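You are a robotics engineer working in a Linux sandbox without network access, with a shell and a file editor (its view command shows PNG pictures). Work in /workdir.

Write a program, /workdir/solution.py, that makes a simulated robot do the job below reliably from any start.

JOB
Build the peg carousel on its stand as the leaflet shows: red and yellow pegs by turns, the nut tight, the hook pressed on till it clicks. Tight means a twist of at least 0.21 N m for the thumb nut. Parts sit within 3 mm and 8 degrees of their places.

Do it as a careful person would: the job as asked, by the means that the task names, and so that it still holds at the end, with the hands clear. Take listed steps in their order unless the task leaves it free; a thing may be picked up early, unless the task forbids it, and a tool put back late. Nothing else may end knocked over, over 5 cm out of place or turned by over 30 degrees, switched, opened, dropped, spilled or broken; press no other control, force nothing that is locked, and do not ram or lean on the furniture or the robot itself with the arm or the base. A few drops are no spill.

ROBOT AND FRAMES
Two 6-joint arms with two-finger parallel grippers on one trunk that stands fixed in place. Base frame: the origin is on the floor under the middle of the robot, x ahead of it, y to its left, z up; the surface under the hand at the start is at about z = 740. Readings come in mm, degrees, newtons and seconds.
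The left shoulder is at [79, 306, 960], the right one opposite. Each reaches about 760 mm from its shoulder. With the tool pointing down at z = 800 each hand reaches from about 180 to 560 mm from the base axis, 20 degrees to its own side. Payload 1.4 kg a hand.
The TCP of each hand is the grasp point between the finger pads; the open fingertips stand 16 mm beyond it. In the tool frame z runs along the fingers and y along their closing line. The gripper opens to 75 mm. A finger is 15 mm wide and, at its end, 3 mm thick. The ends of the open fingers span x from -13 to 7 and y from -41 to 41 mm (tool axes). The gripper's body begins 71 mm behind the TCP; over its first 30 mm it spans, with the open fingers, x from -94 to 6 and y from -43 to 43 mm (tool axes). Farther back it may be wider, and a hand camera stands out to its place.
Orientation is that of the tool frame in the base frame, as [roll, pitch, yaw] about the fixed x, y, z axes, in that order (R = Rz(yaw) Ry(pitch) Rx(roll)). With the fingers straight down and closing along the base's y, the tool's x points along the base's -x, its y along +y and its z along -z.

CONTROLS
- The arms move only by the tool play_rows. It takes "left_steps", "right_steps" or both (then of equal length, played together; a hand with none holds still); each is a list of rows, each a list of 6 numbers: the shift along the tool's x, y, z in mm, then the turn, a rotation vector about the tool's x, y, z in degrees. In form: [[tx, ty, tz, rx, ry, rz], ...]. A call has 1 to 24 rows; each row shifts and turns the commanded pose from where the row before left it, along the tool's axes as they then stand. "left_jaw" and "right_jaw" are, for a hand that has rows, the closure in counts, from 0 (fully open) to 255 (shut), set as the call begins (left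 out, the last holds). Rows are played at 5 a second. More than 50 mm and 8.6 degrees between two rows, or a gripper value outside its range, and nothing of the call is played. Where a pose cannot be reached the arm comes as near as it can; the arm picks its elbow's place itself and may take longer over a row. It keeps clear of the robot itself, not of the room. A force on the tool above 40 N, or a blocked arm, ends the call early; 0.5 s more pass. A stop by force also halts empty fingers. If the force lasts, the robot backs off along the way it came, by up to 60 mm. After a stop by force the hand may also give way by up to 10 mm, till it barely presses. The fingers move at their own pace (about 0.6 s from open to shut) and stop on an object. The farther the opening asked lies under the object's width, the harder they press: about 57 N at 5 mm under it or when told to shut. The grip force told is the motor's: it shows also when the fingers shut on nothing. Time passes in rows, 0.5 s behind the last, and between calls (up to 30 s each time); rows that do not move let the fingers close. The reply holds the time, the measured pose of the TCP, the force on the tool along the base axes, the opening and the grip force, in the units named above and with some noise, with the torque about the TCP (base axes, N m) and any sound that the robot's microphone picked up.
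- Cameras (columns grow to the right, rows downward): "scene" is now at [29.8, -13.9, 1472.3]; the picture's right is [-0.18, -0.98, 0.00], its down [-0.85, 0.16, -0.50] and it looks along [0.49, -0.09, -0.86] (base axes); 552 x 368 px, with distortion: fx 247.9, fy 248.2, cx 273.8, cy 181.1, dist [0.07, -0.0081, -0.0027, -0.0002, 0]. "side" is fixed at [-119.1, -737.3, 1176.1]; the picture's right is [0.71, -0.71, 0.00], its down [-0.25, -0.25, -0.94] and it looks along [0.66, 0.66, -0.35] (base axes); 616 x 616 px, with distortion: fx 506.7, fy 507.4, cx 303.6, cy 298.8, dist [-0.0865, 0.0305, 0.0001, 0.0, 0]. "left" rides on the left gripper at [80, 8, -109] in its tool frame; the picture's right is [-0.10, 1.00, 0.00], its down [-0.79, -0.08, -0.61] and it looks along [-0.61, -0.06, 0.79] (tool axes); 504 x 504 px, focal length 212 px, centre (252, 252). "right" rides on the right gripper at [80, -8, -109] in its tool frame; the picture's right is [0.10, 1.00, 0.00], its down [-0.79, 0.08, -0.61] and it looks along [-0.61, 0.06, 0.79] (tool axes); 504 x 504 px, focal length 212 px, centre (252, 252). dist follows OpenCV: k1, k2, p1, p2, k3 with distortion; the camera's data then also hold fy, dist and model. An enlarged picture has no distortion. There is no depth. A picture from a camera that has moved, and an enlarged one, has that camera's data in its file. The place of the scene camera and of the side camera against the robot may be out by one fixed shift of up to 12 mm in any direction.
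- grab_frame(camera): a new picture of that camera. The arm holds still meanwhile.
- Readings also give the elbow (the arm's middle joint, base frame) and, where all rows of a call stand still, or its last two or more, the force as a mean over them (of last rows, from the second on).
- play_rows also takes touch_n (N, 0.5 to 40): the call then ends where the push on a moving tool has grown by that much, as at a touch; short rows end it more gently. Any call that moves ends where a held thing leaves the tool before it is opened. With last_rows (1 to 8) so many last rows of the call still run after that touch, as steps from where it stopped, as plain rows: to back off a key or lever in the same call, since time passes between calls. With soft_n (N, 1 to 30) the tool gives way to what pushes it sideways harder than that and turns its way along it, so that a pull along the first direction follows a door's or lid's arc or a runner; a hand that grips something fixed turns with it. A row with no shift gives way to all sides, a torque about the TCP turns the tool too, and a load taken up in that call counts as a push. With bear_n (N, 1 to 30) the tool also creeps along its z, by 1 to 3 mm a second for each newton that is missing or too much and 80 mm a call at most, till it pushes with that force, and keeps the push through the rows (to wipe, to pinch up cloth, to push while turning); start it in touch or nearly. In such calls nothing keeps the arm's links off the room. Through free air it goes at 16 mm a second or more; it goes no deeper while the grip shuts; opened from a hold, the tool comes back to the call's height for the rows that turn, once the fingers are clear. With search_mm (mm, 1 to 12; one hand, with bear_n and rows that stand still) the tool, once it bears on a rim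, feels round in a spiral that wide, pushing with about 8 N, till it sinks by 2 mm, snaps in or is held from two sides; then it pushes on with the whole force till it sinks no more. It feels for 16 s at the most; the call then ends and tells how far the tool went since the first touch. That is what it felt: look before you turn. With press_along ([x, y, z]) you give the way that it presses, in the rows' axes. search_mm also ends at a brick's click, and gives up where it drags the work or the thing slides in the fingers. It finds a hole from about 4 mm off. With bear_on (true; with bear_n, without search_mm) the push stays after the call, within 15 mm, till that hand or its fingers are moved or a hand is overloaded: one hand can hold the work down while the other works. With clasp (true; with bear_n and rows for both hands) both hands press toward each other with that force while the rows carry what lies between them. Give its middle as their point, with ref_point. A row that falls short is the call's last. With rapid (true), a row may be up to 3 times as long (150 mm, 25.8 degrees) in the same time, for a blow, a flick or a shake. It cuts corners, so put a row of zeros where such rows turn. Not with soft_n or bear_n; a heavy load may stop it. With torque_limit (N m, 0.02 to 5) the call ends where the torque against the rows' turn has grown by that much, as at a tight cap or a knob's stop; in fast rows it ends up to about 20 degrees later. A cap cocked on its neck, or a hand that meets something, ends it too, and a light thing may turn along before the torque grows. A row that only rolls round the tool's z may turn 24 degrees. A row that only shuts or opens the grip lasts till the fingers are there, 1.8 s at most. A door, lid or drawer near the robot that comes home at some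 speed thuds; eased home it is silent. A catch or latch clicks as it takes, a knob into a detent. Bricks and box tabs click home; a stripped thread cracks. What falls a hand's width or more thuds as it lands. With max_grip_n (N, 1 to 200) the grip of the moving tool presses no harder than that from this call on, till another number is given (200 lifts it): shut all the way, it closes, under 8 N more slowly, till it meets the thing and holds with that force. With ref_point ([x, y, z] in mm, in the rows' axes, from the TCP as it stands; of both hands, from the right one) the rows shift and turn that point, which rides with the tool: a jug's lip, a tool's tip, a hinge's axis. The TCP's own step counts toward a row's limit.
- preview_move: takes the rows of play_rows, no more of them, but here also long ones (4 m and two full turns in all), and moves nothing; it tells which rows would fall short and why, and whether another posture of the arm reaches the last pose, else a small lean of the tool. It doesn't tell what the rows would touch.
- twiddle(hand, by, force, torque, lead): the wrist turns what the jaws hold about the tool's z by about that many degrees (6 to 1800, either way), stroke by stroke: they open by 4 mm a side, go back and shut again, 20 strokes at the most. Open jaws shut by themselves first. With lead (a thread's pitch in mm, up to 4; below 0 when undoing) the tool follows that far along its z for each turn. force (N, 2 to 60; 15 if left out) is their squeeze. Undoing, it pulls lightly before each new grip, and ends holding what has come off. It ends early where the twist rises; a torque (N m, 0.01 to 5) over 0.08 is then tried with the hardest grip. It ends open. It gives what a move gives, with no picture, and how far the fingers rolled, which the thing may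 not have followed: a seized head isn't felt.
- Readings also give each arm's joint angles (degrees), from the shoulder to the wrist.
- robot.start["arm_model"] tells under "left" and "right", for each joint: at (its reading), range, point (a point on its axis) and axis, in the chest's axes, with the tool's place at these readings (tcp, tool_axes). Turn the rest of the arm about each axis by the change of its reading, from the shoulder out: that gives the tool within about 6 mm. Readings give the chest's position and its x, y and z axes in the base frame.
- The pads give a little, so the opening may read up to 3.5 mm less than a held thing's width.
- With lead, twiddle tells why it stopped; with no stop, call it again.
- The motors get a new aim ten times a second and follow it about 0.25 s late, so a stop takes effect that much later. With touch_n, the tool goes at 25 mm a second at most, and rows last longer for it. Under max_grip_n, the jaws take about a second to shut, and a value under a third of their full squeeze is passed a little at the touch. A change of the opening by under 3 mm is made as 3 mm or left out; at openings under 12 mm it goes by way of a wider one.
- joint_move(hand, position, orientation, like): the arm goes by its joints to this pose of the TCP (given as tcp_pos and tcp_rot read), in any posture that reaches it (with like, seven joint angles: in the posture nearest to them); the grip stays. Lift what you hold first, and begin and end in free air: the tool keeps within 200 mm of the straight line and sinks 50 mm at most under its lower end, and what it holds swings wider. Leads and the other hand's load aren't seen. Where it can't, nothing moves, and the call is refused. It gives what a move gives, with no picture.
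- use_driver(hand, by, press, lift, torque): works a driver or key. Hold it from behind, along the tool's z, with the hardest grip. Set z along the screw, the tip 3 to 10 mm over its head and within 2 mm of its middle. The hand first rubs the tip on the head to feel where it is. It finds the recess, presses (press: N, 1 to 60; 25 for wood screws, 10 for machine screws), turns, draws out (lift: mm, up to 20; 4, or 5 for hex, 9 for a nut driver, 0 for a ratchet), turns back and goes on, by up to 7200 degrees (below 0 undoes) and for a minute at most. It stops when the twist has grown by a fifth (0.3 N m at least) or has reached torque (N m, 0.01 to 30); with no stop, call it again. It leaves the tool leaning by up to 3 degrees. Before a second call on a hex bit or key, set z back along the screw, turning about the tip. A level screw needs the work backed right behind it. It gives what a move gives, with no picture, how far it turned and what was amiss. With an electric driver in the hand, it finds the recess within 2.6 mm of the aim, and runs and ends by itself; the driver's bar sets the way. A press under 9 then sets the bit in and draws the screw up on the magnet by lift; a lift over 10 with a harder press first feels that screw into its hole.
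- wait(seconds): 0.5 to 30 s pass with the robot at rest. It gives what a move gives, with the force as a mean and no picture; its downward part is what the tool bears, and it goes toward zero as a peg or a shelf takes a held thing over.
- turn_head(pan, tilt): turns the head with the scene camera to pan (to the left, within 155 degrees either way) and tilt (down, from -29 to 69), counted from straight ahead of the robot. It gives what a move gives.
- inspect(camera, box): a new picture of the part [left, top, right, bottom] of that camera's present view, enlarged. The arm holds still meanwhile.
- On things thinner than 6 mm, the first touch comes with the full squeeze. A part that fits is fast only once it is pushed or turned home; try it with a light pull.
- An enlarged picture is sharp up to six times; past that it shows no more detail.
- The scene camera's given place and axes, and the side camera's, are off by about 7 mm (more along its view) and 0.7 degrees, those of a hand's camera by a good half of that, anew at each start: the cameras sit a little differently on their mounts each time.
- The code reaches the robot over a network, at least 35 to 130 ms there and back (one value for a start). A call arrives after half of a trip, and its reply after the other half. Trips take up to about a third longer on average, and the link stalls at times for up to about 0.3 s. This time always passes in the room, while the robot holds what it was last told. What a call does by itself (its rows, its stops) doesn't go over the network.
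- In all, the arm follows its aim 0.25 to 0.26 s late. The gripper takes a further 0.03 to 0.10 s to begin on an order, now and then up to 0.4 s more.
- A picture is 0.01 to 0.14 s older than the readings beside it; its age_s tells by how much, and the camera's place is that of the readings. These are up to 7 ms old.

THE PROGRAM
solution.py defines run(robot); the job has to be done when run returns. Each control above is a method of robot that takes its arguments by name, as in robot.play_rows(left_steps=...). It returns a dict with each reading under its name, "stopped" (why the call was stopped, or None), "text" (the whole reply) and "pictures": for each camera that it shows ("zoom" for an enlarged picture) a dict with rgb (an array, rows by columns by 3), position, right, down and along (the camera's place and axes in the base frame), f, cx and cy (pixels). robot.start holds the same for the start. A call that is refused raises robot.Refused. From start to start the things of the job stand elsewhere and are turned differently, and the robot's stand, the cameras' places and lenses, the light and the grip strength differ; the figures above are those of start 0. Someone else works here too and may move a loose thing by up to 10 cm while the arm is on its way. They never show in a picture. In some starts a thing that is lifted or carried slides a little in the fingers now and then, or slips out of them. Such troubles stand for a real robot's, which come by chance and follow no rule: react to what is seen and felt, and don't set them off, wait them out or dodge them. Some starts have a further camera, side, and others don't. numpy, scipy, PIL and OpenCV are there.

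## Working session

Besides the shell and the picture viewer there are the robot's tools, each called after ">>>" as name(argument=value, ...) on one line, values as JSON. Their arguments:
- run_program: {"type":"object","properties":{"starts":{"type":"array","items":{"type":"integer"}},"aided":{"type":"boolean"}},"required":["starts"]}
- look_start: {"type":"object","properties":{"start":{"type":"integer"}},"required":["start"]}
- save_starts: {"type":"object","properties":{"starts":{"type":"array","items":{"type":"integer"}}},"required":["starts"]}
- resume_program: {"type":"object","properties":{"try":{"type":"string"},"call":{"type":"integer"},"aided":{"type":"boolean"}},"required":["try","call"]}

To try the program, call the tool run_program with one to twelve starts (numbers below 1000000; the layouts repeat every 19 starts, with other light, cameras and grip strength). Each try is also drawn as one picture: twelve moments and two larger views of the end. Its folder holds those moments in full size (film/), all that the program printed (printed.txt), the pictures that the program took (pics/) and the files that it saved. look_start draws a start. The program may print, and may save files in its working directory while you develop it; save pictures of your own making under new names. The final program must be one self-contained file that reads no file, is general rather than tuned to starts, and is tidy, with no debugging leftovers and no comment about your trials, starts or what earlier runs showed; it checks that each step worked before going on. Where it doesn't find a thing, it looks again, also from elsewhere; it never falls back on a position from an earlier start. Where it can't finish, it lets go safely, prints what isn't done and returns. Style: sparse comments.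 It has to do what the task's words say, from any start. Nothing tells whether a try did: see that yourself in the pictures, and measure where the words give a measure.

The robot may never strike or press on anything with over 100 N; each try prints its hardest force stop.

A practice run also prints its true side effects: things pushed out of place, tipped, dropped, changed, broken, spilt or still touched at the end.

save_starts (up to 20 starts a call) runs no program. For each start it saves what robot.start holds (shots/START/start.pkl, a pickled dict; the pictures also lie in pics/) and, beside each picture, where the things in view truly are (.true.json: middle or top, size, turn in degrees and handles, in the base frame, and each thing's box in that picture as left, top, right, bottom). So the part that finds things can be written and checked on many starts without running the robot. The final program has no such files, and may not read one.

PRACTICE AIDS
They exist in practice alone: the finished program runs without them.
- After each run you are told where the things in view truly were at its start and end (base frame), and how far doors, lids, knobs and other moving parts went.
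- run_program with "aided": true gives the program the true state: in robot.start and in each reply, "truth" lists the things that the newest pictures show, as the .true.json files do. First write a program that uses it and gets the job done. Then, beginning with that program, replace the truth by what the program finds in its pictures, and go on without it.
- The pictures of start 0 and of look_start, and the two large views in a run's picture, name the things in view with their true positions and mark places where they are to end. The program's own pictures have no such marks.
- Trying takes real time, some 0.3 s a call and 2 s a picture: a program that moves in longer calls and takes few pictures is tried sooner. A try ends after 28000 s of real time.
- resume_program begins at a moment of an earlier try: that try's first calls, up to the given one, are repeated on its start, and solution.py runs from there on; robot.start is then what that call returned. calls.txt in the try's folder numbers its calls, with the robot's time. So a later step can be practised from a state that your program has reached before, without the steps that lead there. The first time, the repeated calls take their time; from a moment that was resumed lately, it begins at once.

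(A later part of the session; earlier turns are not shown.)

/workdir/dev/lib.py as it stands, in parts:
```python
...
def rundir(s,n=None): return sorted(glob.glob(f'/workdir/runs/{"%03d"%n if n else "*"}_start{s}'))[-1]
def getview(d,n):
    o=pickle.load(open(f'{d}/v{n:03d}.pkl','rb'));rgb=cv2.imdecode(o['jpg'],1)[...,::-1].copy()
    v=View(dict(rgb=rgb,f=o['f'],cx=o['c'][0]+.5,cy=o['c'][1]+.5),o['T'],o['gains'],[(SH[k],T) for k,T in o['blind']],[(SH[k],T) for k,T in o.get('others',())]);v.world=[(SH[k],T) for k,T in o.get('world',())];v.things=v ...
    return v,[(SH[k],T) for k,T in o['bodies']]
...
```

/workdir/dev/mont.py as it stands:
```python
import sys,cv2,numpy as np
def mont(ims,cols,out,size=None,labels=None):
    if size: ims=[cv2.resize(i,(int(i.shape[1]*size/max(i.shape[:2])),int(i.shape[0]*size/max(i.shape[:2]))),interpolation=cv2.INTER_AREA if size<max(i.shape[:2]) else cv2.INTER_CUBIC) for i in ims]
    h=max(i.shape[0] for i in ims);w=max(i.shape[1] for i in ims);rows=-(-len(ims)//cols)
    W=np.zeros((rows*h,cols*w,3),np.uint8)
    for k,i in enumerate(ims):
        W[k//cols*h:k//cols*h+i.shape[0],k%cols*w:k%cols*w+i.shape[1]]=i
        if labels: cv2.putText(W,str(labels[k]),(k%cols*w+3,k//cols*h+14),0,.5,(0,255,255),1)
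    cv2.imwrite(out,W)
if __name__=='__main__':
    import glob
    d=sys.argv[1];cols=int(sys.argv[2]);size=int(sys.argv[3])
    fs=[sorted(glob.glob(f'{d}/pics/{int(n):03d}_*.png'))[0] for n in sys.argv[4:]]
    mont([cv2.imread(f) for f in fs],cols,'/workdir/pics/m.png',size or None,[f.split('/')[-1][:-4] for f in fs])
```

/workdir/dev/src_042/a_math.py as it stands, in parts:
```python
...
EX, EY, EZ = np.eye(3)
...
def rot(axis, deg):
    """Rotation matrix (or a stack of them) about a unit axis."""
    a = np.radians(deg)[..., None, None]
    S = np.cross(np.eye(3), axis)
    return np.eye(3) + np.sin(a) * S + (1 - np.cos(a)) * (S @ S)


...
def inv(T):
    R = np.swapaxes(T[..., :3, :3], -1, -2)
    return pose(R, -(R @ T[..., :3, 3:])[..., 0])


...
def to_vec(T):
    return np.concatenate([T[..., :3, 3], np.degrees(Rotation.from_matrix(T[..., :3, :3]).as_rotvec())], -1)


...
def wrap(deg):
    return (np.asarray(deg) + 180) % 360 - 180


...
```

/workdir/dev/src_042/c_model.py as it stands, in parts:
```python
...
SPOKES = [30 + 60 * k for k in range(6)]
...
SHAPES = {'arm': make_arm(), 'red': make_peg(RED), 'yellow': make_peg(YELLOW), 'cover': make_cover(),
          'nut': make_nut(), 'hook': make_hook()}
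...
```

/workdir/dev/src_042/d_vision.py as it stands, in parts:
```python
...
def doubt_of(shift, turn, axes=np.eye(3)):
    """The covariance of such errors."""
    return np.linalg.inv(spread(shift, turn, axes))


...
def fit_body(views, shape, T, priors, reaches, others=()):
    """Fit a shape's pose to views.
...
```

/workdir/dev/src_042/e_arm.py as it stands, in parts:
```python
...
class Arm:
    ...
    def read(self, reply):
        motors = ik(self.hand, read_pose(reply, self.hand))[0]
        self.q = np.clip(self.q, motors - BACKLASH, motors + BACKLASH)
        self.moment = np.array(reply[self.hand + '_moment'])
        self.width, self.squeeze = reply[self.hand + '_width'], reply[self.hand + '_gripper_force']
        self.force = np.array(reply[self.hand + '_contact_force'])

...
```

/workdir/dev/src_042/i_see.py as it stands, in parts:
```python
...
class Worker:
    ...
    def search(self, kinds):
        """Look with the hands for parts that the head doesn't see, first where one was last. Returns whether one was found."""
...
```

>>> run_program(starts=[123,124,125,126,127,147,129,130,131,132,133,134])

```text
start 123: the program ran to its end; ended at 1977 s after 1247 calls; force stops 0; side effects: none; picture: runs/042_start123/film.png
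truly, at the start (base frame, mm): carousel arm middle [425.0, 266.0, 763.0], turned -90.0 degrees; carousel arm middle [489.0, 262.0, 763.0], turned 101.0 degrees; carousel arm middle [671.0, 133.0, 755.0], turned 86.0 degrees; carousel arm middle [577.0, 374.0, 755.0], turned 60.0 degrees; carousel arm middle [709.0, 291.0, 752.0], turned -27.0 degrees; carousel arm middle [526.0, 130.0, 755.0], turned 173.0 degrees; hub cover middle [678.0, -295.0, 757.0], turned 2.0 degrees; red hanging peg middle [485.0, -189.0, 787.0], turned 125.0 degrees; red hanging peg middle [548.0, -282.0, 781.0], turned -167.0 degrees; red hanging peg middle [545.0, -344.0, 781.0], turned 131.0 degrees; yellow hanging peg middle [466.0, -238.0, 781.0], turned -157.0 degrees; yellow hanging peg middle [378.0, -286.0, 781.0], turned -176.0 degrees; yellow hanging peg middle [405.0, -372.0, 781.0], turned -142.0 degrees; thumb nut middle [650.0, -200.0, 754.0], turned -90.0 degrees; swivel hook middle [570.0, -117.0, 756.0], turned -54.0 degrees
truly, at the end (base frame, mm): carousel arm middle [628.0, -40.0, 811.0], turned -30.0 degrees; carousel arm middle [562.0, 79.0, 811.0], turned 89.0 degrees; carousel arm middle [493.0, 41.0, 811.0], turned 149.0 degrees; carousel arm middle [491.0, -38.0, 811.0], turned -151.0 degrees; carousel arm middle [558.0, -78.0, 811.0], turned -91.0 degrees; carousel arm middle [629.0, 38.0, 811.0], turned 30.0 degrees; hub cover middle [561.0, 0.0, 830.0], turned -25.0 degrees; red hanging peg middle [668.0, 60.0, 800.0], turned 29.0 degrees; red hanging peg middle [558.0, -123.0, 800.0], turned -91.0 degrees; red hanging peg middle [455.0, 64.0, 800.0], turned 149.0 degrees; yellow hanging peg middle [563.0, 123.0, 800.0], turned -92.0 degrees; yellow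 hanging peg middle [452.0, -60.0, 800.0], turned -150.0 degrees; yellow hanging peg middle [666.0, -63.0, 800.0], turned -30.0 degrees; thumb nut middle [560.0, 0.0, 843.0], turned -77.0 degrees; swivel hook middle [560.0, 0.0, 891.0], turned 68.0 degrees
UNDONE []

start 124: the program ran to its end; ended at 1741 s after 1085 calls; force stops 0; side effects: none; picture: runs/042_start124/film.png
truly, at the start (base frame, mm): carousel arm middle [378.0, 178.0, 761.0], turned -98.0 degrees; carousel arm middle [421.0, 216.0, 763.0], turned -90.0 degrees; carousel arm middle [503.0, 126.0, 755.0], turned 180.0 degrees; carousel arm middle [484.0, 267.0, 760.0], turned 94.0 degrees; carousel arm middle [688.0, 270.0, 752.0], turned 35.0 degrees; carousel arm middle [663.0, 187.0, 757.0], turned 177.0 degrees; hub cover middle [618.0, -338.0, 757.0], turned 34.0 degrees; red hanging peg middle [425.0, -188.0, 781.0], turned 102.0 degrees; red hanging peg middle [428.0, -333.0, 781.0], turned -155.0 degrees; red hanging peg middle [419.0, -383.0, 781.0], turned 30.0 degrees; yellow hanging peg middle [378.0, -206.0, 781.0], turned 169.0 degrees; yellow hanging peg middle [385.0, -308.0, 787.0], turned -87.0 degrees; yellow hanging peg middle [350.0, -395.0, 781.0], turned -128.0 degrees; thumb nut middle [582.0, -162.0, 754.0], turned 170.0 degrees; swivel hook middle [515.0, -168.0, 756.0], turned 67.0 degrees
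truly, at the end (base frame, mm): carousel arm middle [509.0, -129.0, 811.0], turned -90.0 degrees; carousel arm middle [511.0, 28.0, 811.0], turned 89.0 degrees; carousel arm middle [579.0, -12.0, 811.0], turned 30.0 degrees; carousel arm middle [576.0, -92.0, 811.0], turned -32.0 degrees; carousel arm middle [441.0, -88.0, 811.0], turned -150.0 degrees; carousel arm middle [443.0, -9.0, 811.0], turned 149.0 degrees; hub cover middle [510.0, -50.0, 830.0], turned 71.0 degrees; red hanging peg middle [406.0, 15.0, 800.0], turned 149.0 degrees; red hanging peg middle [618.0, 10.0, 800.0], turned -151.0 degrees; red hanging peg middle [508.0, -173.0, 800.0], turned 89.0 degrees; yellow hanging peg middle [402.0, -110.0, 800.0], turned -150.0 degrees; yellow hanging peg middle [615.0, -115.0, 800.0], turned -31.0 degrees; yellow hanging peg middle [511.0, 73.0, 800.0], turned -90.0 degrees; thumb nut middle [510.0, -50.0, 843.0], turned 124.0 degrees; swivel hook middle [510.0, -50.0, 891.0], turned 91.0 degrees
UNDONE []

start 125: the program ran to its end; ended at 2776 s after 1592 calls; force stops 0; side effects: none; picture: runs/042_start125/film.png
truly, at the start (base frame, mm): carousel arm middle [464.0, 186.0, 755.0], turned -161.0 degrees; carousel arm middle [421.0, 316.0, 763.0], turned -90.0 degrees; carousel arm middle [467.0, 316.0, 763.0], turned -90.0 degrees; carousel arm middle [513.0, 316.0, 763.0], turned -90.0 degrees; carousel arm middle [612.0, 165.0, 755.0], turned -10.0 degrees; carousel arm middle [641.0, 322.0, 750.0], turned -179.0 degrees; hub cover middle [640.0, -265.0, 757.0], turned 86.0 degrees; red hanging peg middle [511.0, -80.0, 781.0], turned -161.0 degrees; red hanging peg middle [492.0, -233.0, 781.0], turned -106.0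 degrees; red hanging peg middle [455.0, -270.0, 787.0], turned -90.0 degrees; yellow hanging peg middle [370.0, -73.0, 781.0], turned -156.0 degrees; yellow hanging peg middle [383.0, -224.0, 757.0], turned -98.0 degrees; yellow hanging peg middle [385.0, -270.0, 787.0], turned -90.0 degrees; thumb nut middle [612.0, -94.0, 754.0], turned -139.0 degrees; swivel hook middle [560.0, -173.0, 756.0], turned 75.0 degrees
truly, at the end (base frame, mm): carousel arm middle [579.0, 89.0, 811.0], turned 30.0 degrees; carousel arm middle [511.0, 129.0, 811.0], turned 90.0 degrees; carousel arm middle [508.0, -28.0, 811.0], turned -91.0 degrees; carousel arm middle [443.0, 91.0, 811.0], turned 149.0 degrees; carousel arm middle [578.0, 10.0, 811.0], turned -30.0 degrees; carousel arm middle [442.0, 11.0, 811.0], turned -150.0 degrees; hub cover middle [510.0, 50.0, 830.0], turned 101.0 degrees; red hanging peg middle [405.0, 115.0, 800.0], turned -31.0 degrees; red hanging peg middle [508.0, -73.0, 800.0], turned -91.0 degrees; red hanging peg middle [618.0, 110.0, 800.0], turned -150.0 degrees; yellow hanging peg middle [403.0, -10.0, 800.0], turned -150.0 degrees; yellow hanging peg middle [616.0, -13.0, 800.0], turned -30.0 degrees; yellow hanging peg middle [512.0, 174.0, 800.0], turned -91.0 degrees; thumb nut middle [510.0, 50.0, 843.0], turned -146.0 degrees; swivel hook middle [510.0, 50.0, 891.0], turned 150.0 degrees
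UNDONE []

start 126: the program ran to its end; ended at 2463 s after 1590 calls; force stops 0; side effects: none; picture: runs/042_start126/film.png
truly, at the start (base frame, mm): carousel arm middle [425.0, 266.0, 763.0], turned -90.0 degrees; carousel arm middle [471.0, 266.0, 763.0], turned -90.0 degrees; carousel arm middle [539.0, 160.0, 755.0], turned -70.0 degrees; carousel arm middle [657.0, 119.0, 755.0], turned 133.0 degrees; carousel arm middle [588.0, 361.0, 755.0], turned 19.0 degrees; carousel arm middle [720.0, 285.0, 752.0], turned 70.0 degrees; hub cover middle [793.0, -302.0, 748.0], turned 47.0 degrees; red hanging peg middle [503.0, -170.0, 781.0], turned 170.0 degrees; red hanging peg middle [460.0, -267.0, 781.0], turned -90.0 degrees; red hanging peg middle [526.0, -363.0, 781.0], turned -175.0 degrees; yellow hanging peg middle [428.0, -155.0, 781.0], turned 104.0 degrees; yellow hanging peg middle [391.0, -277.0, 781.0], turned -111.0 degrees; yellow hanging peg middle [434.0, -368.0, 781.0], turned 99.0 degrees; thumb nut middle [595.0, -120.0, 754.0], turned -119.0 degrees; swivel hook middle [559.0, -197.0, 757.0], turned 159.0 degrees; carousel hub middle [560.0, 0.0, 828.0], turned -90.0 degrees
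truly, at the end (base frame, mm): carousel arm middle [627.0, -41.0, 811.0], turned -31.0 degrees; carousel arm middle [562.0, 78.0, 811.0], turned 89.0 degrees; carousel arm middle [557.0, -78.0, 811.0], turned -92.0 degrees; carousel arm middle [493.0, 40.0, 811.0], turned 150.0 degrees; carousel arm middle [629.0, 38.0, 811.0], turned 30.0 degrees; carousel arm middle [491.0, -38.0, 811.0], turned -151.0 degrees; hub cover middle [561.0, 0.0, 830.0], turned 75.0 degrees; red hanging peg middle [455.0, 63.0, 800.0], turned 149.0 degrees; red hanging peg middle [556.0, -123.0, 800.0], turned -92.0 degrees; red hanging peg middle [668.0, 60.0, 800.0], turned -151.0 degrees; yellow hanging peg middle [563.0, 123.0, 800.0], turned 89.0 degrees; yellow hanging peg middle [452.0, -60.0, 800.0], turned -151.0 degrees; yellow hanging peg middle [665.0, -64.0, 800.0], turned -31.0 degrees; thumb nut middle [560.0, 0.0, 843.0], turned 51.0 degrees; swivel hook middle [560.0, 0.0, 891.0], turned -31.0 degrees
UNDONE []

start 127: the program ran to its end; ended at 1830 s after 1252 calls; force stops 0; side effects: none; picture: runs/042_start127/film.png
truly, at the start (base frame, mm): carousel arm middle [442.0, 217.0, 755.0], turned 88.0 degrees; carousel arm middle [380.0, 428.0, 755.0], turned 36.0 degrees; carousel arm middle [618.0, 362.0, 760.0], turned 6.0 degrees; carousel arm middle [515.0, 412.0, 760.0], turned 82.0 degrees; carousel arm middle [547.0, 250.0, 755.0], turned 35.0 degrees; carousel arm middle [643.0, 284.0, 755.0], turned -88.0 degrees; hub cover middle [621.0, -214.0, 757.0], turned -44.0 degrees; red hanging peg middle [455.0, -120.0, 787.0], turned -90.0 degrees; red hanging peg middle [479.0, -155.0, 781.0], turned 80.0 degrees; red hanging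 peg middle [467.0, -210.0, 757.0], turned -88.0 degrees; yellow hanging peg middle [366.0, -74.0, 781.0], turned -30.0 degrees; yellow hanging peg middle [333.0, -184.0, 781.0], turned 5.0 degrees; yellow hanging peg middle [429.0, -215.0, 781.0], turned -73.0 degrees; thumb nut middle [566.0, -4.0, 754.0], turned 94.0 degrees; swivel hook middle [504.0, -99.0, 756.0], turned -53.0 degrees; carousel hub middle [510.0, 100.0, 828.0], turned -90.0 degrees
truly, at the end (base frame, mm): carousel arm middle [579.0, 138.0, 811.0], turned 30.0 degrees; carousel arm middle [509.0, 21.0, 811.0], turned -90.0 degrees; carousel arm middle [441.0, 62.0, 811.0], turned -151.0 degrees; carousel arm middle [511.0, 178.0, 811.0], turned 89.0 degrees; carousel arm middle [578.0, 60.0, 811.0], turned -30.0 degrees; carousel arm middle [443.0, 140.0, 811.0], turned 149.0 degrees; hub cover middle [510.0, 100.0, 830.0], turned -42.0 degrees; red hanging peg middle [509.0, -24.0, 800.0], turned -90.0 degrees; red hanging peg middle [404.0, 164.0, 800.0], turned 149.0 degrees; red hanging peg middle [619.0, 161.0, 800.0], turned -151.0 degrees; yellow hanging peg middle [513.0, 223.0, 800.0], turned -91.0 degrees; yellow hanging peg middle [402.0, 40.0, 800.0], turned 29.0 degrees; yellow hanging peg middle [616.0, 37.0, 800.0], turned 150.0 degrees; thumb nut middle [510.0, 100.0, 843.0], turned 97.0 degrees; swivel hook middle [510.0, 100.0, 891.0], turned -31.0 degrees
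UNDONE []

start 147: the program ran to its end; ended at 3246 s after 1550 calls; force stops 0; side effects: none; picture: runs/042_start147/film.png
truly, at the start (base frame, mm): carousel arm middle [425.0, 216.0, 763.0], turned -90.0 degrees; carousel arm middle [499.0, 263.0, 760.0], turned 111.0 degrees; carousel arm middle [566.0, 76.0, 755.0], turned -21.0 degrees; carousel arm middle [563.0, 216.0, 763.0], turned -90.0 degrees; carousel arm middle [609.0, 216.0, 763.0], turned -90.0 degrees; carousel arm middle [711.0, 178.0, 759.0], turned -109.0 degrees; hub cover middle [675.0, -337.0, 757.0], turned 167.0 degrees; red hanging peg middle [504.0, -163.0, 781.0], turned 48.0 degrees; red hanging peg middle [535.0, -319.0, 781.0], turned -147.0 degrees; red hanging peg middle [505.0, -370.0, 787.0], turned -90.0 degrees; yellow hanging peg middle [460.0, -256.0, 781.0], turned 106.0 degrees; yellow hanging peg middle [376.0, -322.0, 758.0], turned -180.0 degrees; yellow hanging peg middle [464.0, -359.0, 781.0], turned -103.0 degrees; thumb nut middle [643.0, -216.0, 754.0], turned -58.0 degrees; swivel hook middle [628.0, -156.0, 756.0], turned -153.0 degrees
truly, at the end (base frame, mm): carousel arm middle [628.0, -89.0, 811.0], turned -30.0 degrees; carousel arm middle [561.0, 28.0, 811.0], turned 89.0 degrees; carousel arm middle [628.0, -10.0, 811.0], turned 30.0 degrees; carousel arm middle [560.0, -128.0, 811.0], turned -90.0 degrees; carousel arm middle [492.0, -89.0, 811.0], turned -150.0 degrees; carousel arm middle [754.0, 368.0, 749.0], turned -26.0 degrees; hub cover middle [675.0, -337.0, 757.0], turned 167.0 degrees; red hanging peg middle [504.0, -163.0, 781.0], turned 48.0 degrees; red hanging peg middle [535.0, -319.0, 781.0],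 turned -147.0 degrees; red hanging peg middle [505.0, -370.0, 787.0], turned -90.0 degrees; yellow hanging peg middle [460.0, -256.0, 781.0], turned 106.0 degrees; yellow hanging peg middle [422.0, 92.0, 758.0], turned -13.0 degrees; yellow hanging peg middle [464.0, -359.0, 781.0], turned -103.0 degrees; thumb nut middle [643.0, -216.0, 754.0], turned -58.0 degrees; swivel hook middle [628.0, -155.0, 757.0], turned -153.0 degrees; orange t-shirt middle [756.0, 468.0, 772.0], its own corners (two of the hem, then the upper outer ends) [[760.0, 389.0, 741.0], [752.0, 461.0, 741.0], [854.0, 517.0, 741.0], [678.0, 415.0, 741.0]], the middle of its top edge [779.0, 552.0, 745.0], 20% lying open
UNDONE ['1 x arm not in place', '3 x red not in place', '3 x yellow not in place', '1 x cover not in place', '1 x nut not in place', '1 x hook not in place']

start 129: the program ran to its end; ended at 1942 s after 1189 calls; force stops 0; side effects: none; picture: runs/042_start129/film.png
truly, at the start (base frame, mm): carousel arm middle [374.0, 311.0, 755.0], turned -178.0 degrees; carousel arm middle [378.0, 415.0, 763.0], turned -90.0 degrees; carousel arm middle [467.0, 416.0, 763.0], turned -90.0 degrees; carousel arm middle [519.0, 304.0, 755.0], turned 152.0 degrees; carousel arm middle [546.0, 448.0, 763.0], turned -80.0 degrees; carousel arm middle [632.0, 450.0, 758.0], turned 132.0 degrees; hub cover middle [743.0, -130.0, 748.0], turned 72.0 degrees; red hanging peg middle [466.0, -16.0, 781.0], turned 10.0 degrees; red hanging peg middle [506.0, -147.0, 781.0], turned 54.0 degrees; red hanging peg middle [455.0, -170.0, 787.0], turned -90.0 degrees; yellow hanging peg middle [365.0, -26.0, 781.0], turned -56.0 degrees; yellow hanging peg middle [336.0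, -100.0, 781.0], turned -15.0 degrees; yellow hanging peg middle [421.0, -208.0, 781.0], turned -89.0 degrees; thumb nut middle [586.0, -68.0, 754.0], turned -124.0 degrees; swivel hook middle [560.0, 52.0, 756.0], turned 97.0 degrees; carousel hub middle [510.0, 150.0, 828.0], turned -90.0 degrees
truly, at the end (base frame, mm): carousel arm middle [577.0, 109.0, 811.0], turned -31.0 degrees; carousel arm middle [511.0, 228.0, 811.0], turned 90.0 degrees; carousel arm middle [509.0, 71.0, 811.0], turned -90.0 degrees; carousel arm middle [579.0, 188.0, 811.0], turned 29.0 degrees; carousel arm middle [443.0, 190.0, 811.0], turned 150.0 degrees; carousel arm middle [442.0, 111.0, 811.0], turned -150.0 degrees; hub cover middle [510.0, 150.0, 830.0], turned 39.0 degrees; red hanging peg middle [404.0, 213.0, 800.0], turned 150.0 degrees; red hanging peg middle [509.0, 25.0, 800.0], turned 90.0 degrees; red hanging peg middle [619.0, 210.0, 800.0], turned -151.0 degrees; yellow hanging peg middle [615.0, 85.0, 800.0], turned 149.0 degrees; yellow hanging peg middle [403.0, 89.0, 800.0], turned 29.0 degrees; yellow hanging peg middle [512.0, 273.0, 800.0], turned -91.0 degrees; thumb nut middle [510.0, 150.0, 843.0], turned 169.0 degrees; swivel hook middle [510.0, 150.0, 891.0], turned 48.0 degrees
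UNDONE []

start 130: the program ran to its end; ended at 1941 s after 1223 calls; force stops 0; side effects: none; picture: runs/042_start130/film.png
truly, at the start (base frame, mm): carousel arm middle [521.0, 160.0, 755.0], turned 6.0 degrees; carousel arm middle [425.0, 249.0, 762.0], turned 145.0 degrees; carousel arm middle [646.0, 121.0, 755.0], turned -74.0 degrees; carousel arm middle [473.0, 366.0, 755.0], turned -177.0 degrees; carousel arm middle [566.0, 253.0, 763.0], turned 30.0 degrees; carousel arm middle [671.0, 320.0, 762.0], turned -93.0 degrees; hub cover middle [635.0, -300.0, 757.0], turned -90.0 degrees; red hanging peg middle [489.0, -149.0, 781.0], turned -17.0 degrees; red hanging peg middle [537.0, -264.0, 781.0], turned -23.0 degrees; red hanging peg middle [554.0, -353.0, 781.0], turned -63.0 degrees; yellow hanging peg middle [458.0, -231.0, 781.0], turned 9.0 degrees; yellow hanging peg middle [392.0, -247.0, 781.0], turned -67.0 degrees; yellow hanging peg middle [435.0, -320.0, 787.0], turned -90.0 degrees; thumb nut middle [650.0, -200.0, 754.0], turned -90.0 degrees; swivel hook middle [630.0, -107.0, 756.0], turned 166.0 degrees
truly, at the end (base frame, mm): carousel arm middle [627.0, -42.0, 811.0], turned -32.0 degrees; carousel arm middle [561.0, 79.0, 811.0], turned 89.0 degrees; carousel arm middle [491.0, -38.0, 811.0], turned -151.0 degrees; carousel arm middle [629.0, 37.0, 811.0], turned 28.0 degrees; carousel arm middle [559.0, -79.0, 811.0], turned -90.0 degrees; carousel arm middle [493.0, 40.0, 811.0], turned 149.0 degrees; hub cover middle [560.0, 0.0, 830.0], turned -113.0 degrees; red hanging peg middle [558.0, -123.0, 800.0], turned -91.0 degrees; red hanging peg middle [669.0, 58.0, 800.0], turned 28.0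 degrees; red hanging peg middle [455.0, 64.0, 800.0], turned -31.0 degrees; yellow hanging peg middle [563.0, 123.0, 800.0], turned 89.0 degrees; yellow hanging peg middle [452.0, -60.0, 800.0], turned 29.0 degrees; yellow hanging peg middle [664.0, -66.0, 800.0], turned -34.0 degrees; thumb nut middle [560.0, 0.0, 843.0], turned -138.0 degrees; swivel hook middle [560.0, 0.0, 891.0], turned -31.0 degrees
UNDONE []

start 131: the program ran to its end; ended at 1873 s after 1097 calls; force stops 0; side effects: none; picture: runs/042_start131/film.png
truly, at the start (base frame, mm): carousel arm middle [275.0, 516.0, 763.0], turned -90.0 degrees; carousel arm middle [366.0, 388.0, 755.0], turned 32.0 degrees; carousel arm middle [367.0, 516.0, 763.0], turned -90.0 degrees; carousel arm middle [524.0, 518.0, 754.0], turned -17.0 degrees; carousel arm middle [447.0, 622.0, 755.0], turned 11.0 degrees; carousel arm middle [483.0, 413.0, 755.0], turned 106.0 degrees; hub cover middle [673.0, 0.0, 748.0], turned 19.0 degrees; red hanging peg middle [331.0, 26.0, 757.0], turned -173.0 degrees; red hanging peg middle [410.0, -49.0, 781.0], turned -59.0 degrees; red hanging peg middle [355.0, -70.0, 787.0], turned -90.0 degrees; yellow hanging peg middle [260.0, 69.0, 781.0], turned 176.0 degrees; yellow hanging peg middle [242.0, -23.0, 781.0], turned -163.0 degrees; yellow hanging peg middle [266.0, -106.0, 786.0], turned -48.0 degrees; thumb nut middle [494.0, 108.0, 754.0], turned -59.0 degrees; swivel hook middle [428.0, 145.0, 756.0], turned 112.0 degrees; carousel hub middle [410.0, 250.0, 828.0], turned -90.0 degrees
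truly, at the end (base frame, mm): carousel arm middle [479.0, 288.0, 811.0], turned 30.0 degrees; carousel arm middle [478.0, 210.0, 811.0], turned -30.0 degrees; carousel arm middle [412.0, 329.0, 811.0], turned 89.0 degrees; carousel arm middle [342.0, 211.0, 811.0], turned -150.0 degrees; carousel arm middle [343.0, 290.0, 811.0], turned 150.0 degrees; carousel arm middle [409.0, 171.0, 811.0], turned -90.0 degrees; hub cover middle [411.0, 250.0, 830.0], turned 76.0 degrees; red hanging peg middle [518.0, 311.0, 800.0], turned 29.0 degrees; red hanging peg middle [303.0, 314.0, 800.0], turned -30.0 degrees; red hanging peg middle [408.0, 127.0, 800.0], turned -90.0 degrees; yellow hanging peg middle [303.0, 190.0, 800.0], turned -150.0 degrees; yellow hanging peg middle [413.0, 374.0, 800.0], turned -91.0 degrees; yellow hanging peg middle [516.0, 187.0, 800.0], turned -30.0 degrees; thumb nut middle [410.0, 250.0, 843.0], turned -4.0 degrees; swivel hook middle [410.0, 250.0, 891.0], turned 148.0 degrees
UNDONE []

start 132: the program ran to its end; ended at 1695 s after 1075 calls; force stops 0; side effects: none; picture: runs/042_start132/film.png
truly, at the start (base frame, mm): carousel arm middle [375.0, 216.0, 763.0], turned -90.0 degrees; carousel arm middle [421.0, 216.0, 763.0], turned -90.0 degrees; carousel arm middle [486.0, 269.0, 762.0], turned -112.0 degrees; carousel arm middle [695.0, 293.0, 751.0], turned 94.0 degrees; carousel arm middle [579.0, 171.0, 758.0], turned -177.0 degrees; carousel arm middle [538.0, 101.0, 755.0], turned 3.0 degrees; hub cover middle [585.0, -350.0, 757.0], turned -90.0 degrees; red hanging peg middle [455.0, -270.0, 787.0], turned -90.0 degrees; red hanging peg middle [434.0, -324.0, 781.0], turned 178.0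 degrees; red hanging peg middle [440.0, -438.0, 781.0], turned 99.0 degrees; yellow hanging peg middle [397.0, -216.0, 781.0], turned 135.0 degrees; yellow hanging peg middle [385.0, -320.0, 787.0], turned -90.0 degrees; yellow hanging peg middle [359.0, -396.0, 781.0], turned -109.0 degrees; thumb nut middle [600.0, -250.0, 754.0], turned -90.0 degrees; swivel hook middle [530.0, -250.0, 789.0], turned -90.0 degrees; carousel hub middle [510.0, -50.0, 828.0], turned -90.0 degrees
truly, at the end (base frame, mm): carousel arm middle [512.0, 28.0, 811.0], turned 89.0 degrees; carousel arm middle [509.0, -129.0, 811.0], turned -90.0 degrees; carousel arm middle [579.0, -12.0, 811.0], turned 30.0 degrees; carousel arm middle [442.0, -89.0, 811.0], turned -150.0 degrees; carousel arm middle [443.0, -10.0, 811.0], turned 149.0 degrees; carousel arm middle [577.0, -91.0, 811.0], turned -30.0 degrees; hub cover middle [510.0, -50.0, 830.0], turned -31.0 degrees; red hanging peg middle [618.0, 10.0, 800.0], turned -151.0 degrees; red hanging peg middle [509.0, -174.0, 800.0], turned 89.0 degrees; red hanging peg middle [405.0, 13.0, 800.0], turned 149.0 degrees; yellow hanging peg middle [402.0, -111.0, 800.0], turned 29.0 degrees; yellow hanging peg middle [615.0, -114.0, 800.0], turned -31.0 degrees; yellow hanging peg middle [513.0, 73.0, 800.0], turned -91.0 degrees; thumb nut middle [510.0, -50.0, 843.0], turned -116.0 degrees; swivel hook middle [510.0, -51.0, 891.0], turned -171.0 degrees
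UNDONE []

start 133: the program ran to its end; ended at 1964 s after 1211 calls; force stops 0; side effects: none; picture: runs/042_start133/film.png
truly, at the start (base frame, mm): carousel arm middle [470.0, 165.0, 755.0], turned 10.0 degrees; carousel arm middle [483.0, 28.0, 755.0], turned -144.0 degrees; carousel arm middle [469.0, 257.0, 755.0], turned -5.0 degrees; carousel arm middle [563.0, 166.0, 763.0], turned -90.0 degrees; carousel arm middle [645.0, 45.0, 755.0], turned 10.0 degrees; carousel arm middle [703.0, 194.0, 759.0], turned 171.0 degrees; hub cover middle [656.0, -406.0, 757.0], turned 117.0 degrees; red hanging peg middle [484.0, -290.0, 786.0], turned 47.0 degrees; red hanging peg middle [505.0, -370.0, 787.0], turned -90.0 degrees; red hanging peg middle [538.0, -471.0, 781.0], turned 113.0 degrees; yellow hanging peg middle [435.0, -320.0, 787.0], turned -90.0 degrees; yellow hanging peg middle [415.0, -414.0, 786.0], turned -43.0 degrees; yellow hanging peg middle [433.0, -481.0, 781.0], turned -95.0 degrees; thumb nut middle [618.0, -190.0, 754.0], turned 139.0 degrees; swivel hook middle [580.0, -300.0, 789.0], turned -90.0 degrees
truly, at the end (base frame, mm): carousel arm middle [560.0, -21.0, 811.0], turned 90.0 degrees; carousel arm middle [628.0, -61.0, 811.0], turned 30.0 degrees; carousel arm middle [627.0, -141.0, 811.0], turned -31.0 degrees; carousel arm middle [492.0, -139.0, 811.0], turned -150.0 degrees; carousel arm middle [559.0, -178.0, 811.0], turned -90.0 degrees; carousel arm middle [492.0, -60.0, 811.0], turned 150.0 degrees; hub cover middle [560.0, -100.0, 830.0], turned 94.0 degrees; red hanging peg middle [559.0, -223.0, 800.0], turned 90.0 degrees; red hanging peg middle [668.0, -39.0, 800.0], turned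 -150.0 degrees; red hanging peg middle [454.0, -37.0, 800.0], turned 150.0 degrees; yellow hanging peg middle [666.0, -164.0, 800.0], turned -31.0 degrees; yellow hanging peg middle [561.0, 24.0, 800.0], turned -89.0 degrees; yellow hanging peg middle [453.0, -161.0, 800.0], turned 30.0 degrees; thumb nut middle [560.0, -100.0, 843.0], turned 156.0 degrees; swivel hook middle [560.0, -100.0, 891.0], turned -150.0 degrees
UNDONE []

start 134: the program ran to its end; ended at 1860 s after 1147 calls; force stops 0; side effects: none; picture: runs/042_start134/film.png
truly, at the start (base frame, mm): carousel arm middle [375.0, 166.0, 763.0], turned -90.0 degrees; carousel arm middle [507.0, 264.0, 755.0], turned 80.0 degrees; carousel arm middle [428.0, 28.0, 755.0], turned 158.0 degrees; carousel arm middle [604.0, 33.0, 755.0], turned 108.0 degrees; carousel arm middle [559.0, 166.0, 763.0], turned -90.0 degrees; carousel arm middle [633.0, 169.0, 762.0], turned -120.0 degrees; hub cover middle [653.0, -416.0, 757.0], turned 12.0 degrees; red hanging peg middle [480.0, -263.0, 781.0], turned -1.0 degrees; red hanging peg middle [505.0, -351.0, 781.0], turned 27.0 degrees; red hanging peg middle [514.0, -432.0, 781.0], turned -89.0 degrees; yellow hanging peg middle [439.0, -238.0, 781.0], turned 43.0 degrees; yellow hanging peg middle [360.0, -375.0, 781.0], turned -81.0 degrees; yellow hanging peg middle [358.0, -413.0, 781.0], turned -159.0 degrees; thumb nut middle [588.0, -279.0, 754.0], turned -133.0 degrees; swivel hook middle [569.0, -199.0, 756.0], turned -168.0 degrees; carousel hub middle [510.0, -100.0, 828.0], turned -90.0 degrees
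truly, at the end (base frame, mm): carousel arm middle [578.0, -61.0, 811.0], turned 30.0 degrees; carousel arm middle [441.0, -138.0, 811.0], turned -151.0 degrees; carousel arm middle [577.0, -141.0, 811.0], turned -31.0 degrees; carousel arm middle [511.0, -21.0, 811.0], turned 90.0 degrees; carousel arm middle [509.0, -178.0, 811.0], turned -90.0 degrees; carousel arm middle [443.0, -59.0, 811.0], turned 149.0 degrees; hub cover middle [510.0, -100.0, 830.0], turned 9.0 degrees; red hanging peg middle [617.0, -39.0, 800.0], turned -152.0 degrees; red hanging peg middle [508.0, -223.0, 800.0], turned 89.0 degrees; red hanging peg middle [405.0, -36.0, 800.0], turned -31.0 degrees; yellow hanging peg middle [402.0, -159.0, 800.0], turned 30.0 degrees; yellow hanging peg middle [512.0, 24.0, 800.0], turned -90.0 degrees; yellow hanging peg middle [615.0, -164.0, 800.0], turned 149.0 degrees; thumb nut middle [510.0, -100.0, 843.0], turned -95.0 degrees; swivel hook middle [510.0, -100.0, 891.0], turned 129.0 degrees
UNDONE []
```

```bash
cd /workdir; export OMP_NUM_THREADS=1; cat > dev/a4.py <<'E'
exec(open('/workdir/dev/lib.py').read())
import re
# pegs against the hub in the last survey: across, outward
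for s in sys.argv[2:]:
    d=rundir(s,int(sys.argv[1]))
    line=[l for l in open(d+'/out.txt') if ' survey ' in l][-1]
    v,b=getview(d,int(re.search(r'\[v(\d+)\]',line).group(1)))
    hub=b[1][1]; pg={}
    for sh,T in b:
        if sh in (SHAPES['red'],SHAPES['yellow']) and T[2,3]>65:
            a=SPOKES[np.argmin([abs(wrap(np.degrees(np.arctan2(T[1,3],T[0,3]))-k)) for k in SPOKES])]
            X,H,sup=fit_body([v],sh,T,[(T,np.linalg.inv(doubt_of([3,3,.2],[1,1,3],T)))],[6,4,2.5],[x for x in b if x[1] is not T])
            pg[a]=(inv(hub)@X)[:3,3]@rot(EZ,a)-[122.7,0,0]
    if len(pg)==6: print(s,'hub %5.1f |'%(np.radians(to_vec(hub)[5])*123),' '.join('%5.1f'%pg[a][1] for a in SPOKES),'| out',' '.join('%4.1f'%pg[a][0] for a in SPOKES),'| max %.1f'%max(np.hypot(*p[:2]) for p in pg.values()))
E
python3 dev/a4.py 42 123 124 125 126 127 129 130 131 132 133 134; grep -E "TROUBLE" runs/042_start*/out.txt | cut -c6-130
```

```text
123 hub  -3.1 |   1.8   1.5   1.1   0.4   0.2   0.4 | out -0.2  0.5  1.4  1.5  0.5 -0.6 | max 1.8
124 hub  -3.3 |   1.5   2.7  -0.2   0.6   0.5  -1.3 | out  0.3  0.8  1.1  1.2  0.3 -0.2 | max 2.8
125 hub  -2.3 |   0.7   1.1  -0.8   0.9  -0.7   0.4 | out  0.0  0.8  1.1  1.4  0.4  0.0 | max 1.6
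126 hub  -3.4 |   1.4   1.0   1.6   0.3  -1.1  -0.2 | out -0.3  0.4  1.2  1.5  0.4 -0.6 | max 2.0
127 hub  -2.7 |   1.2   1.1   1.4   0.7   0.5   0.7 | out  1.0  0.2  1.4  2.3  1.2  0.1 | max 2.4
129 hub  -3.3 |   1.6   2.5   2.1   1.8   0.5  -0.7 | out -0.0  0.5  1.3  1.3  1.7 -0.3 | max 2.5
130 hub  -3.1 |  -0.6   1.5   1.4   0.5   0.2  -2.5 | out -1.0  0.5  1.2  1.7  0.8  0.1 | max 2.5
131 hub  -2.0 |   0.7   0.1   0.5   0.6  -0.5  -0.1 | out  0.4  0.7  2.0  0.9  0.6 -0.1 | max 2.0
132 hub  -3.4 |   1.9   1.4   1.4   1.6   0.9   0.7 | out  0.4  0.6  1.1  1.5  0.4 -0.5 | max 2.2
133 hub  -3.2 |   2.4   3.5   1.7   1.5   1.1   0.5 | out -0.1  1.4  1.4  1.0  0.5 -0.3 | max 3.8
134 hub  -2.9 |   2.6   2.1   1.1  -0.3   0.4  -0.7 | out  0.4  0.9  1.3  1.2  0.4 -0.2 | max 2.6
042_start123/out.txt:1176 1871s TROUBLE a yellow does not sit  
042_start126/out.txt:646 1161s TROUBLE the fingers do not get round a cover  
042_start126/out.txt:678 1201s TROUBLE the fingers do not get round a cover  
042_start126/out.txt:715 1250s TROUBLE the fingers do not get round a cover  
042_start126/out.txt:754 1299s TROUBLE the fingers do not get round a cover  
042_start127/out.txt:106 181s TROUBLE no way on with a nut  
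042_start127/out.txt:293 456s TROUBLE the fingers missed a part  
042_start129/out.txt:462 828s TROUBLE the fingers do not get round a cover  
042_start132/out.txt:197 355s TROUBLE the fingers do not get round a arm  
042_start147/out.txt:94 195s TROUBLE a arm slipped out  
042_start147/out.txt:415 759s TROUBLE a arm is not where it was  
042_start147/out.txt:821 1555s TROUBLE the fingers do not get round a arm  
042_start147/out.txt:1149 2284s TROUBLE a arm is out of reach  
042_start147/out.txt:1170 2333s TROUBLE a arm is out of reach  
042_start147/out.txt:1198 2402s TROUBLE a arm is out of reach  
042_start147/out.txt:1253 2524s TROUBLE a arm is out of reach  
042_start147/out.txt:1281 2592s TROUBLE a arm is out of reach  
042_start147/out.txt:1302 2639s TROUBLE a arm is out of reach  
042_start147/out.txt:1355 2759s TROUBLE a arm is out of reach  
042_start147/out.txt:1376 2808s TROUBLE a arm is out of reach  
042_start147/out.txt:1397 2858s TROUBLE a arm is out of reach  
042_start147/out.txt:1423 2922s TROUBLE a arm is out of reach  
042_start147/out.txt:1444 2967s TROUBLE a arm is out of reach  
042_start147/out.txt:1465 3016s TROUBLE a arm is out of reach  
042_start147/out.txt:1489 3076s TROUBLE a arm is out of reach  
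042_start147/out.txt:1513 3130s TROUBLE a arm is not where it was  
042_start147/out.txt:1550 3245s TROUBLE a arm is out of reach  
```

View /workdir/runs/042_start147/film.png

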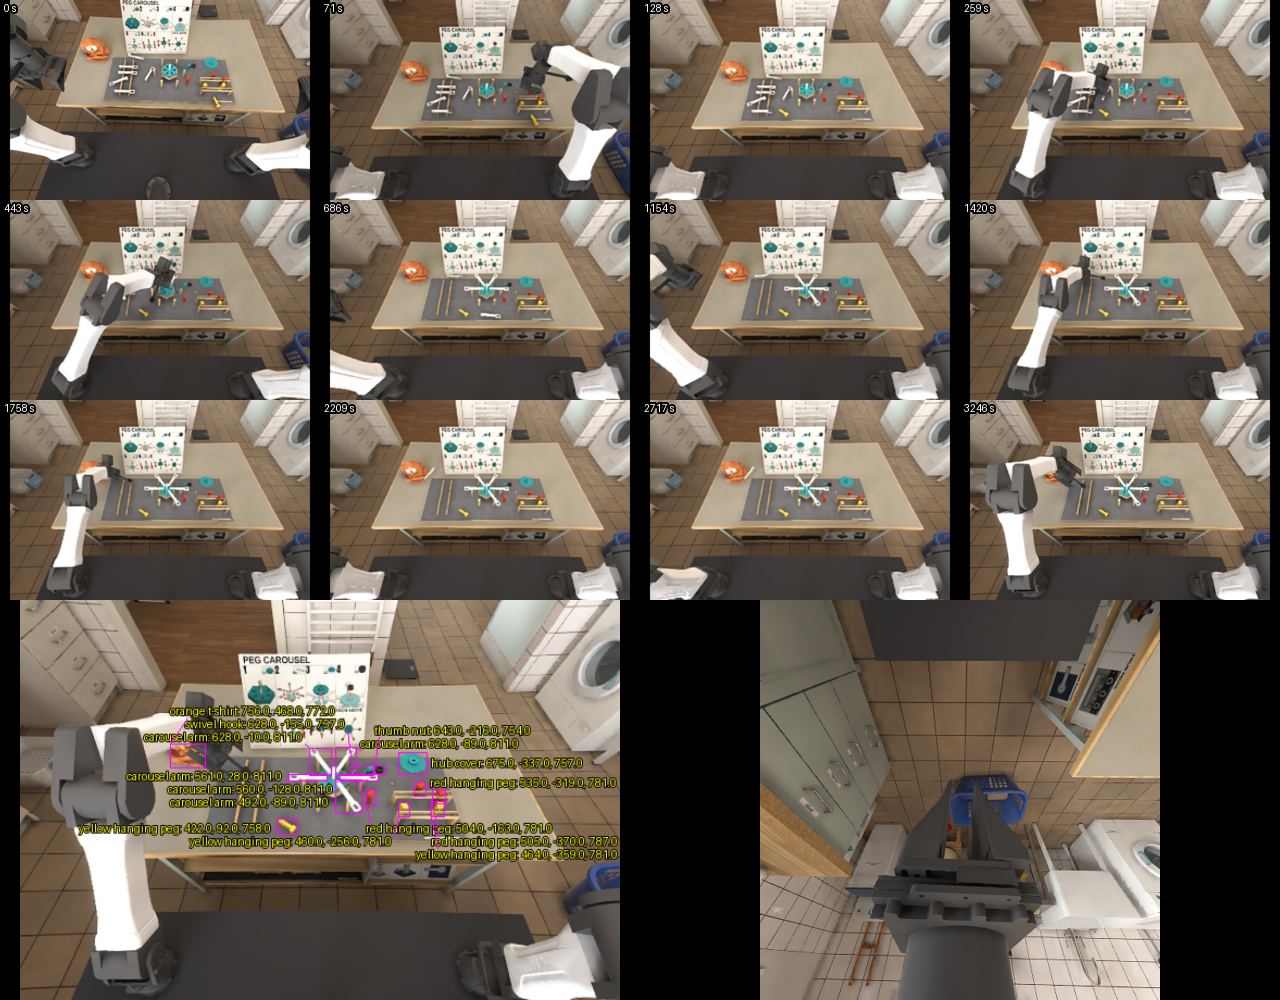

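```bash
cd /workdir && grep -nE " (plan arm|slide\w*|TROUBLE|survey|picked|grasp\w*|pick\w*|lifted|examine\w*) " runs/042_start147/out.txt | awk -F: '$1>60 && $1<1180' | sed -E "s/\('(cover|hook|nut|red|yellow)', \[[^]]*\], [0-9]+\),? ?//g" | cut -c1-210 | grep -vE "plan arm .* None" | tail -n 75
```

```text
972:1268 2533s plan arm [194. 418.  -0.]  left take inf cpu 0.1 
973:1268 2533s slide arm inf None 
974:1268 2533s plan arm [194. 418.  -0.]  left take inf cpu 0.1 
975:1268 2533s slide arm inf None 
980:1274 2572s examine arm mean 0.31 sup 0.47 0 [ 0.66  0.33  0.51 -2.79  1.95 -0.67]  [v242]
984:1278 2582s examine arm mean 0.16 sup 0.66 0 [-0.68 -1.11  0.24 -3.31  2.82  1.59]  [v244]
987:1281 2592s TROUBLE a arm is out of reach  
998:1296 2600s survey [('arm', [193.0, 417.0, -0.0], 0)]  [v246]
1000:1296 2600s plan arm [193. 417.  -0.]  left take inf cpu 0.1 
1001:1296 2600s slide arm inf None 
1002:1296 2600s plan arm [193. 417.  -0.]  left take inf cpu 0.1 
1003:1296 2600s slide arm inf None 
1004:1296 2600s plan arm [193. 417.  -0.]  left take inf cpu 0.1 
1005:1296 2600s slide arm inf None 
1010:1302 2639s examine arm mean 0.56 sup 0.63 0 [ 0.13 -0.36  0.19 -0.98  0.91  0.75]  [v249]
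1011:1302 2639s TROUBLE a arm is out of reach  
1022:1317 2649s survey [('arm', [193.0, 416.0, -0.0], 0)]  [v250]
1024:1317 2649s plan arm [193. 416.  -0.]  left take inf cpu 0.1 
1025:1317 2649s slide arm inf None 
1026:1317 2649s plan arm [193. 416.  -0.]  left take inf cpu 0.1 
1027:1317 2649s slide arm inf None 
1028:1317 2649s plan arm [193. 416.  -0.]  left take inf cpu 0.1 
1029:1317 2649s slide arm 17.5 ('left', array([ 0.76,  0.2 , -0.62]), array([55.46, -1.73, 17.67]), array([-14.14,  14.14,   0.  ])) 
1033:1322 2691s examine arm mean 0.49 sup 0.55 25 [ 0.77  2.69 -0.67  1.66 -2.92 -2.15]  [v252]
1048:1349 2720s survey [('arm', [180.0, 433.0, -1.0], 0)]  [v253]
1050:1349 2720s plan arm [180. 433.  -1.]  left take inf cpu 0.1 
1051:1349 2720s slide arm inf None 
1052:1349 2720s plan arm [180. 433.  -1.]  left take inf cpu 0.1 
1053:1349 2720s slide arm inf None 
1054:1349 2720s plan arm [180. 433.  -1.]  left take inf cpu 0.1 
1055:1349 2720s slide arm inf None 
1060:1355 2759s examine arm mean 0.50 sup 0.58 33 [ 11.87 -15.04   1.32   2.21  -0.23   1.41]  [v256]
1061:1355 2759s TROUBLE a arm is out of reach  
1072:1370 2768s survey [('arm', [192.0, 418.0, 1.0], 0)]  [v257]
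1074:1370 2768s plan arm [192. 418.   1.]  left take inf cpu 0.1 
1075:1370 2768s slide arm inf None 
1076:1370 2768s plan arm [192. 418.   1.]  left take inf cpu 0.1 
1077:1370 2768s slide arm inf None 
1078:1370 2768s plan arm [192. 418.   1.]  left take inf cpu 0.1 
1079:1370 2768s slide arm inf None 
1084:1376 2808s examine arm mean 0.36 sup 0.58 32 [ 2.64 -0.03 -0.68 -9.57  5.29 -1.51]  [v260]
1085:1376 2808s TROUBLE a arm is out of reach  
1096:1391 2818s survey [('arm', [195.0, 418.0, -0.0], 0)]  [v261]
1098:1391 2818s plan arm [195. 418.  -0.]  left take inf cpu 0.1 
1099:1391 2818s slide arm inf None 
1100:1391 2818s plan arm [195. 418.  -0.]  left take inf cpu 0.1 
1101:1391 2818s slide arm inf None 
1102:1391 2818s plan arm [195. 418.  -0.]  left take inf cpu 0.1 
1103:1391 2818s slide arm inf None 
1108:1397 2858s examine arm mean 0.45 sup 0.63 25 [-0.22 -0.76 -0.22  5.77 -2.19  3.08]  [v264]
1109:1397 2858s TROUBLE a arm is out of reach  
1120:1412 2868s survey [('arm', [194.0, 417.0, -0.0], 0)]  [v265]
1122:1412 2868s plan arm [194. 417.  -0.]  left take inf cpu 0.1 
1123:1412 2868s slide arm inf None 
1124:1412 2868s plan arm [194. 417.  -0.]  left take inf cpu 0.1 
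1125:1412 2868s slide arm inf None 
1126:1412 2868s plan arm [194. 417.  -0.]  left take inf cpu 0.1 
1127:1412 2868s slide arm inf None 
1132:1418 2907s examine arm mean 0.13 sup 0.52 1 [ 1.56 -0.03 -0.5   1.16 -1.24 -0.75]  [v268]
1136:1421 2914s examine arm mean 0.13 sup 0.61 15 [ 5.44  5.7  -5.11 -1.64 -0.64 -1.89]  [v270]
1139:1423 2922s TROUBLE a arm is out of reach  
1150:1438 2928s survey [('arm', [200.0, 423.0, -5.0], 0)]  [v272]
1152:1438 2928s plan arm [200. 423.  -5.]  left take inf cpu 0.0 
1153:1438 2928s slide arm inf None 
1154:1438 2928s plan arm [200. 423.  -5.]  left take inf cpu 0.0 
1155:1438 2928s slide arm inf None 
1156:1438 2928s plan arm [200. 423.  -5.]  left take inf cpu 0.0 
1157:1438 2928s slide arm inf None 
1162:1444 2967s examine arm mean 0.23 sup 0.48 38 [ 2.32 -8.21  4.76  4.04  1.01  3.16]  [v275]
1163:1444 2967s TROUBLE a arm is out of reach  
1174:1459 2976s survey [('arm', [202.0, 415.0, -1.0], 0)]  [v276]
1176:1459 2976s plan arm [202. 415.  -1.]  left take inf cpu 0.1 
1177:1459 2976s slide arm inf None 
1178:1459 2976s plan arm [202. 415.  -1.]  left take inf cpu 0.0 
1179:1459 2976s slide arm inf None 
```

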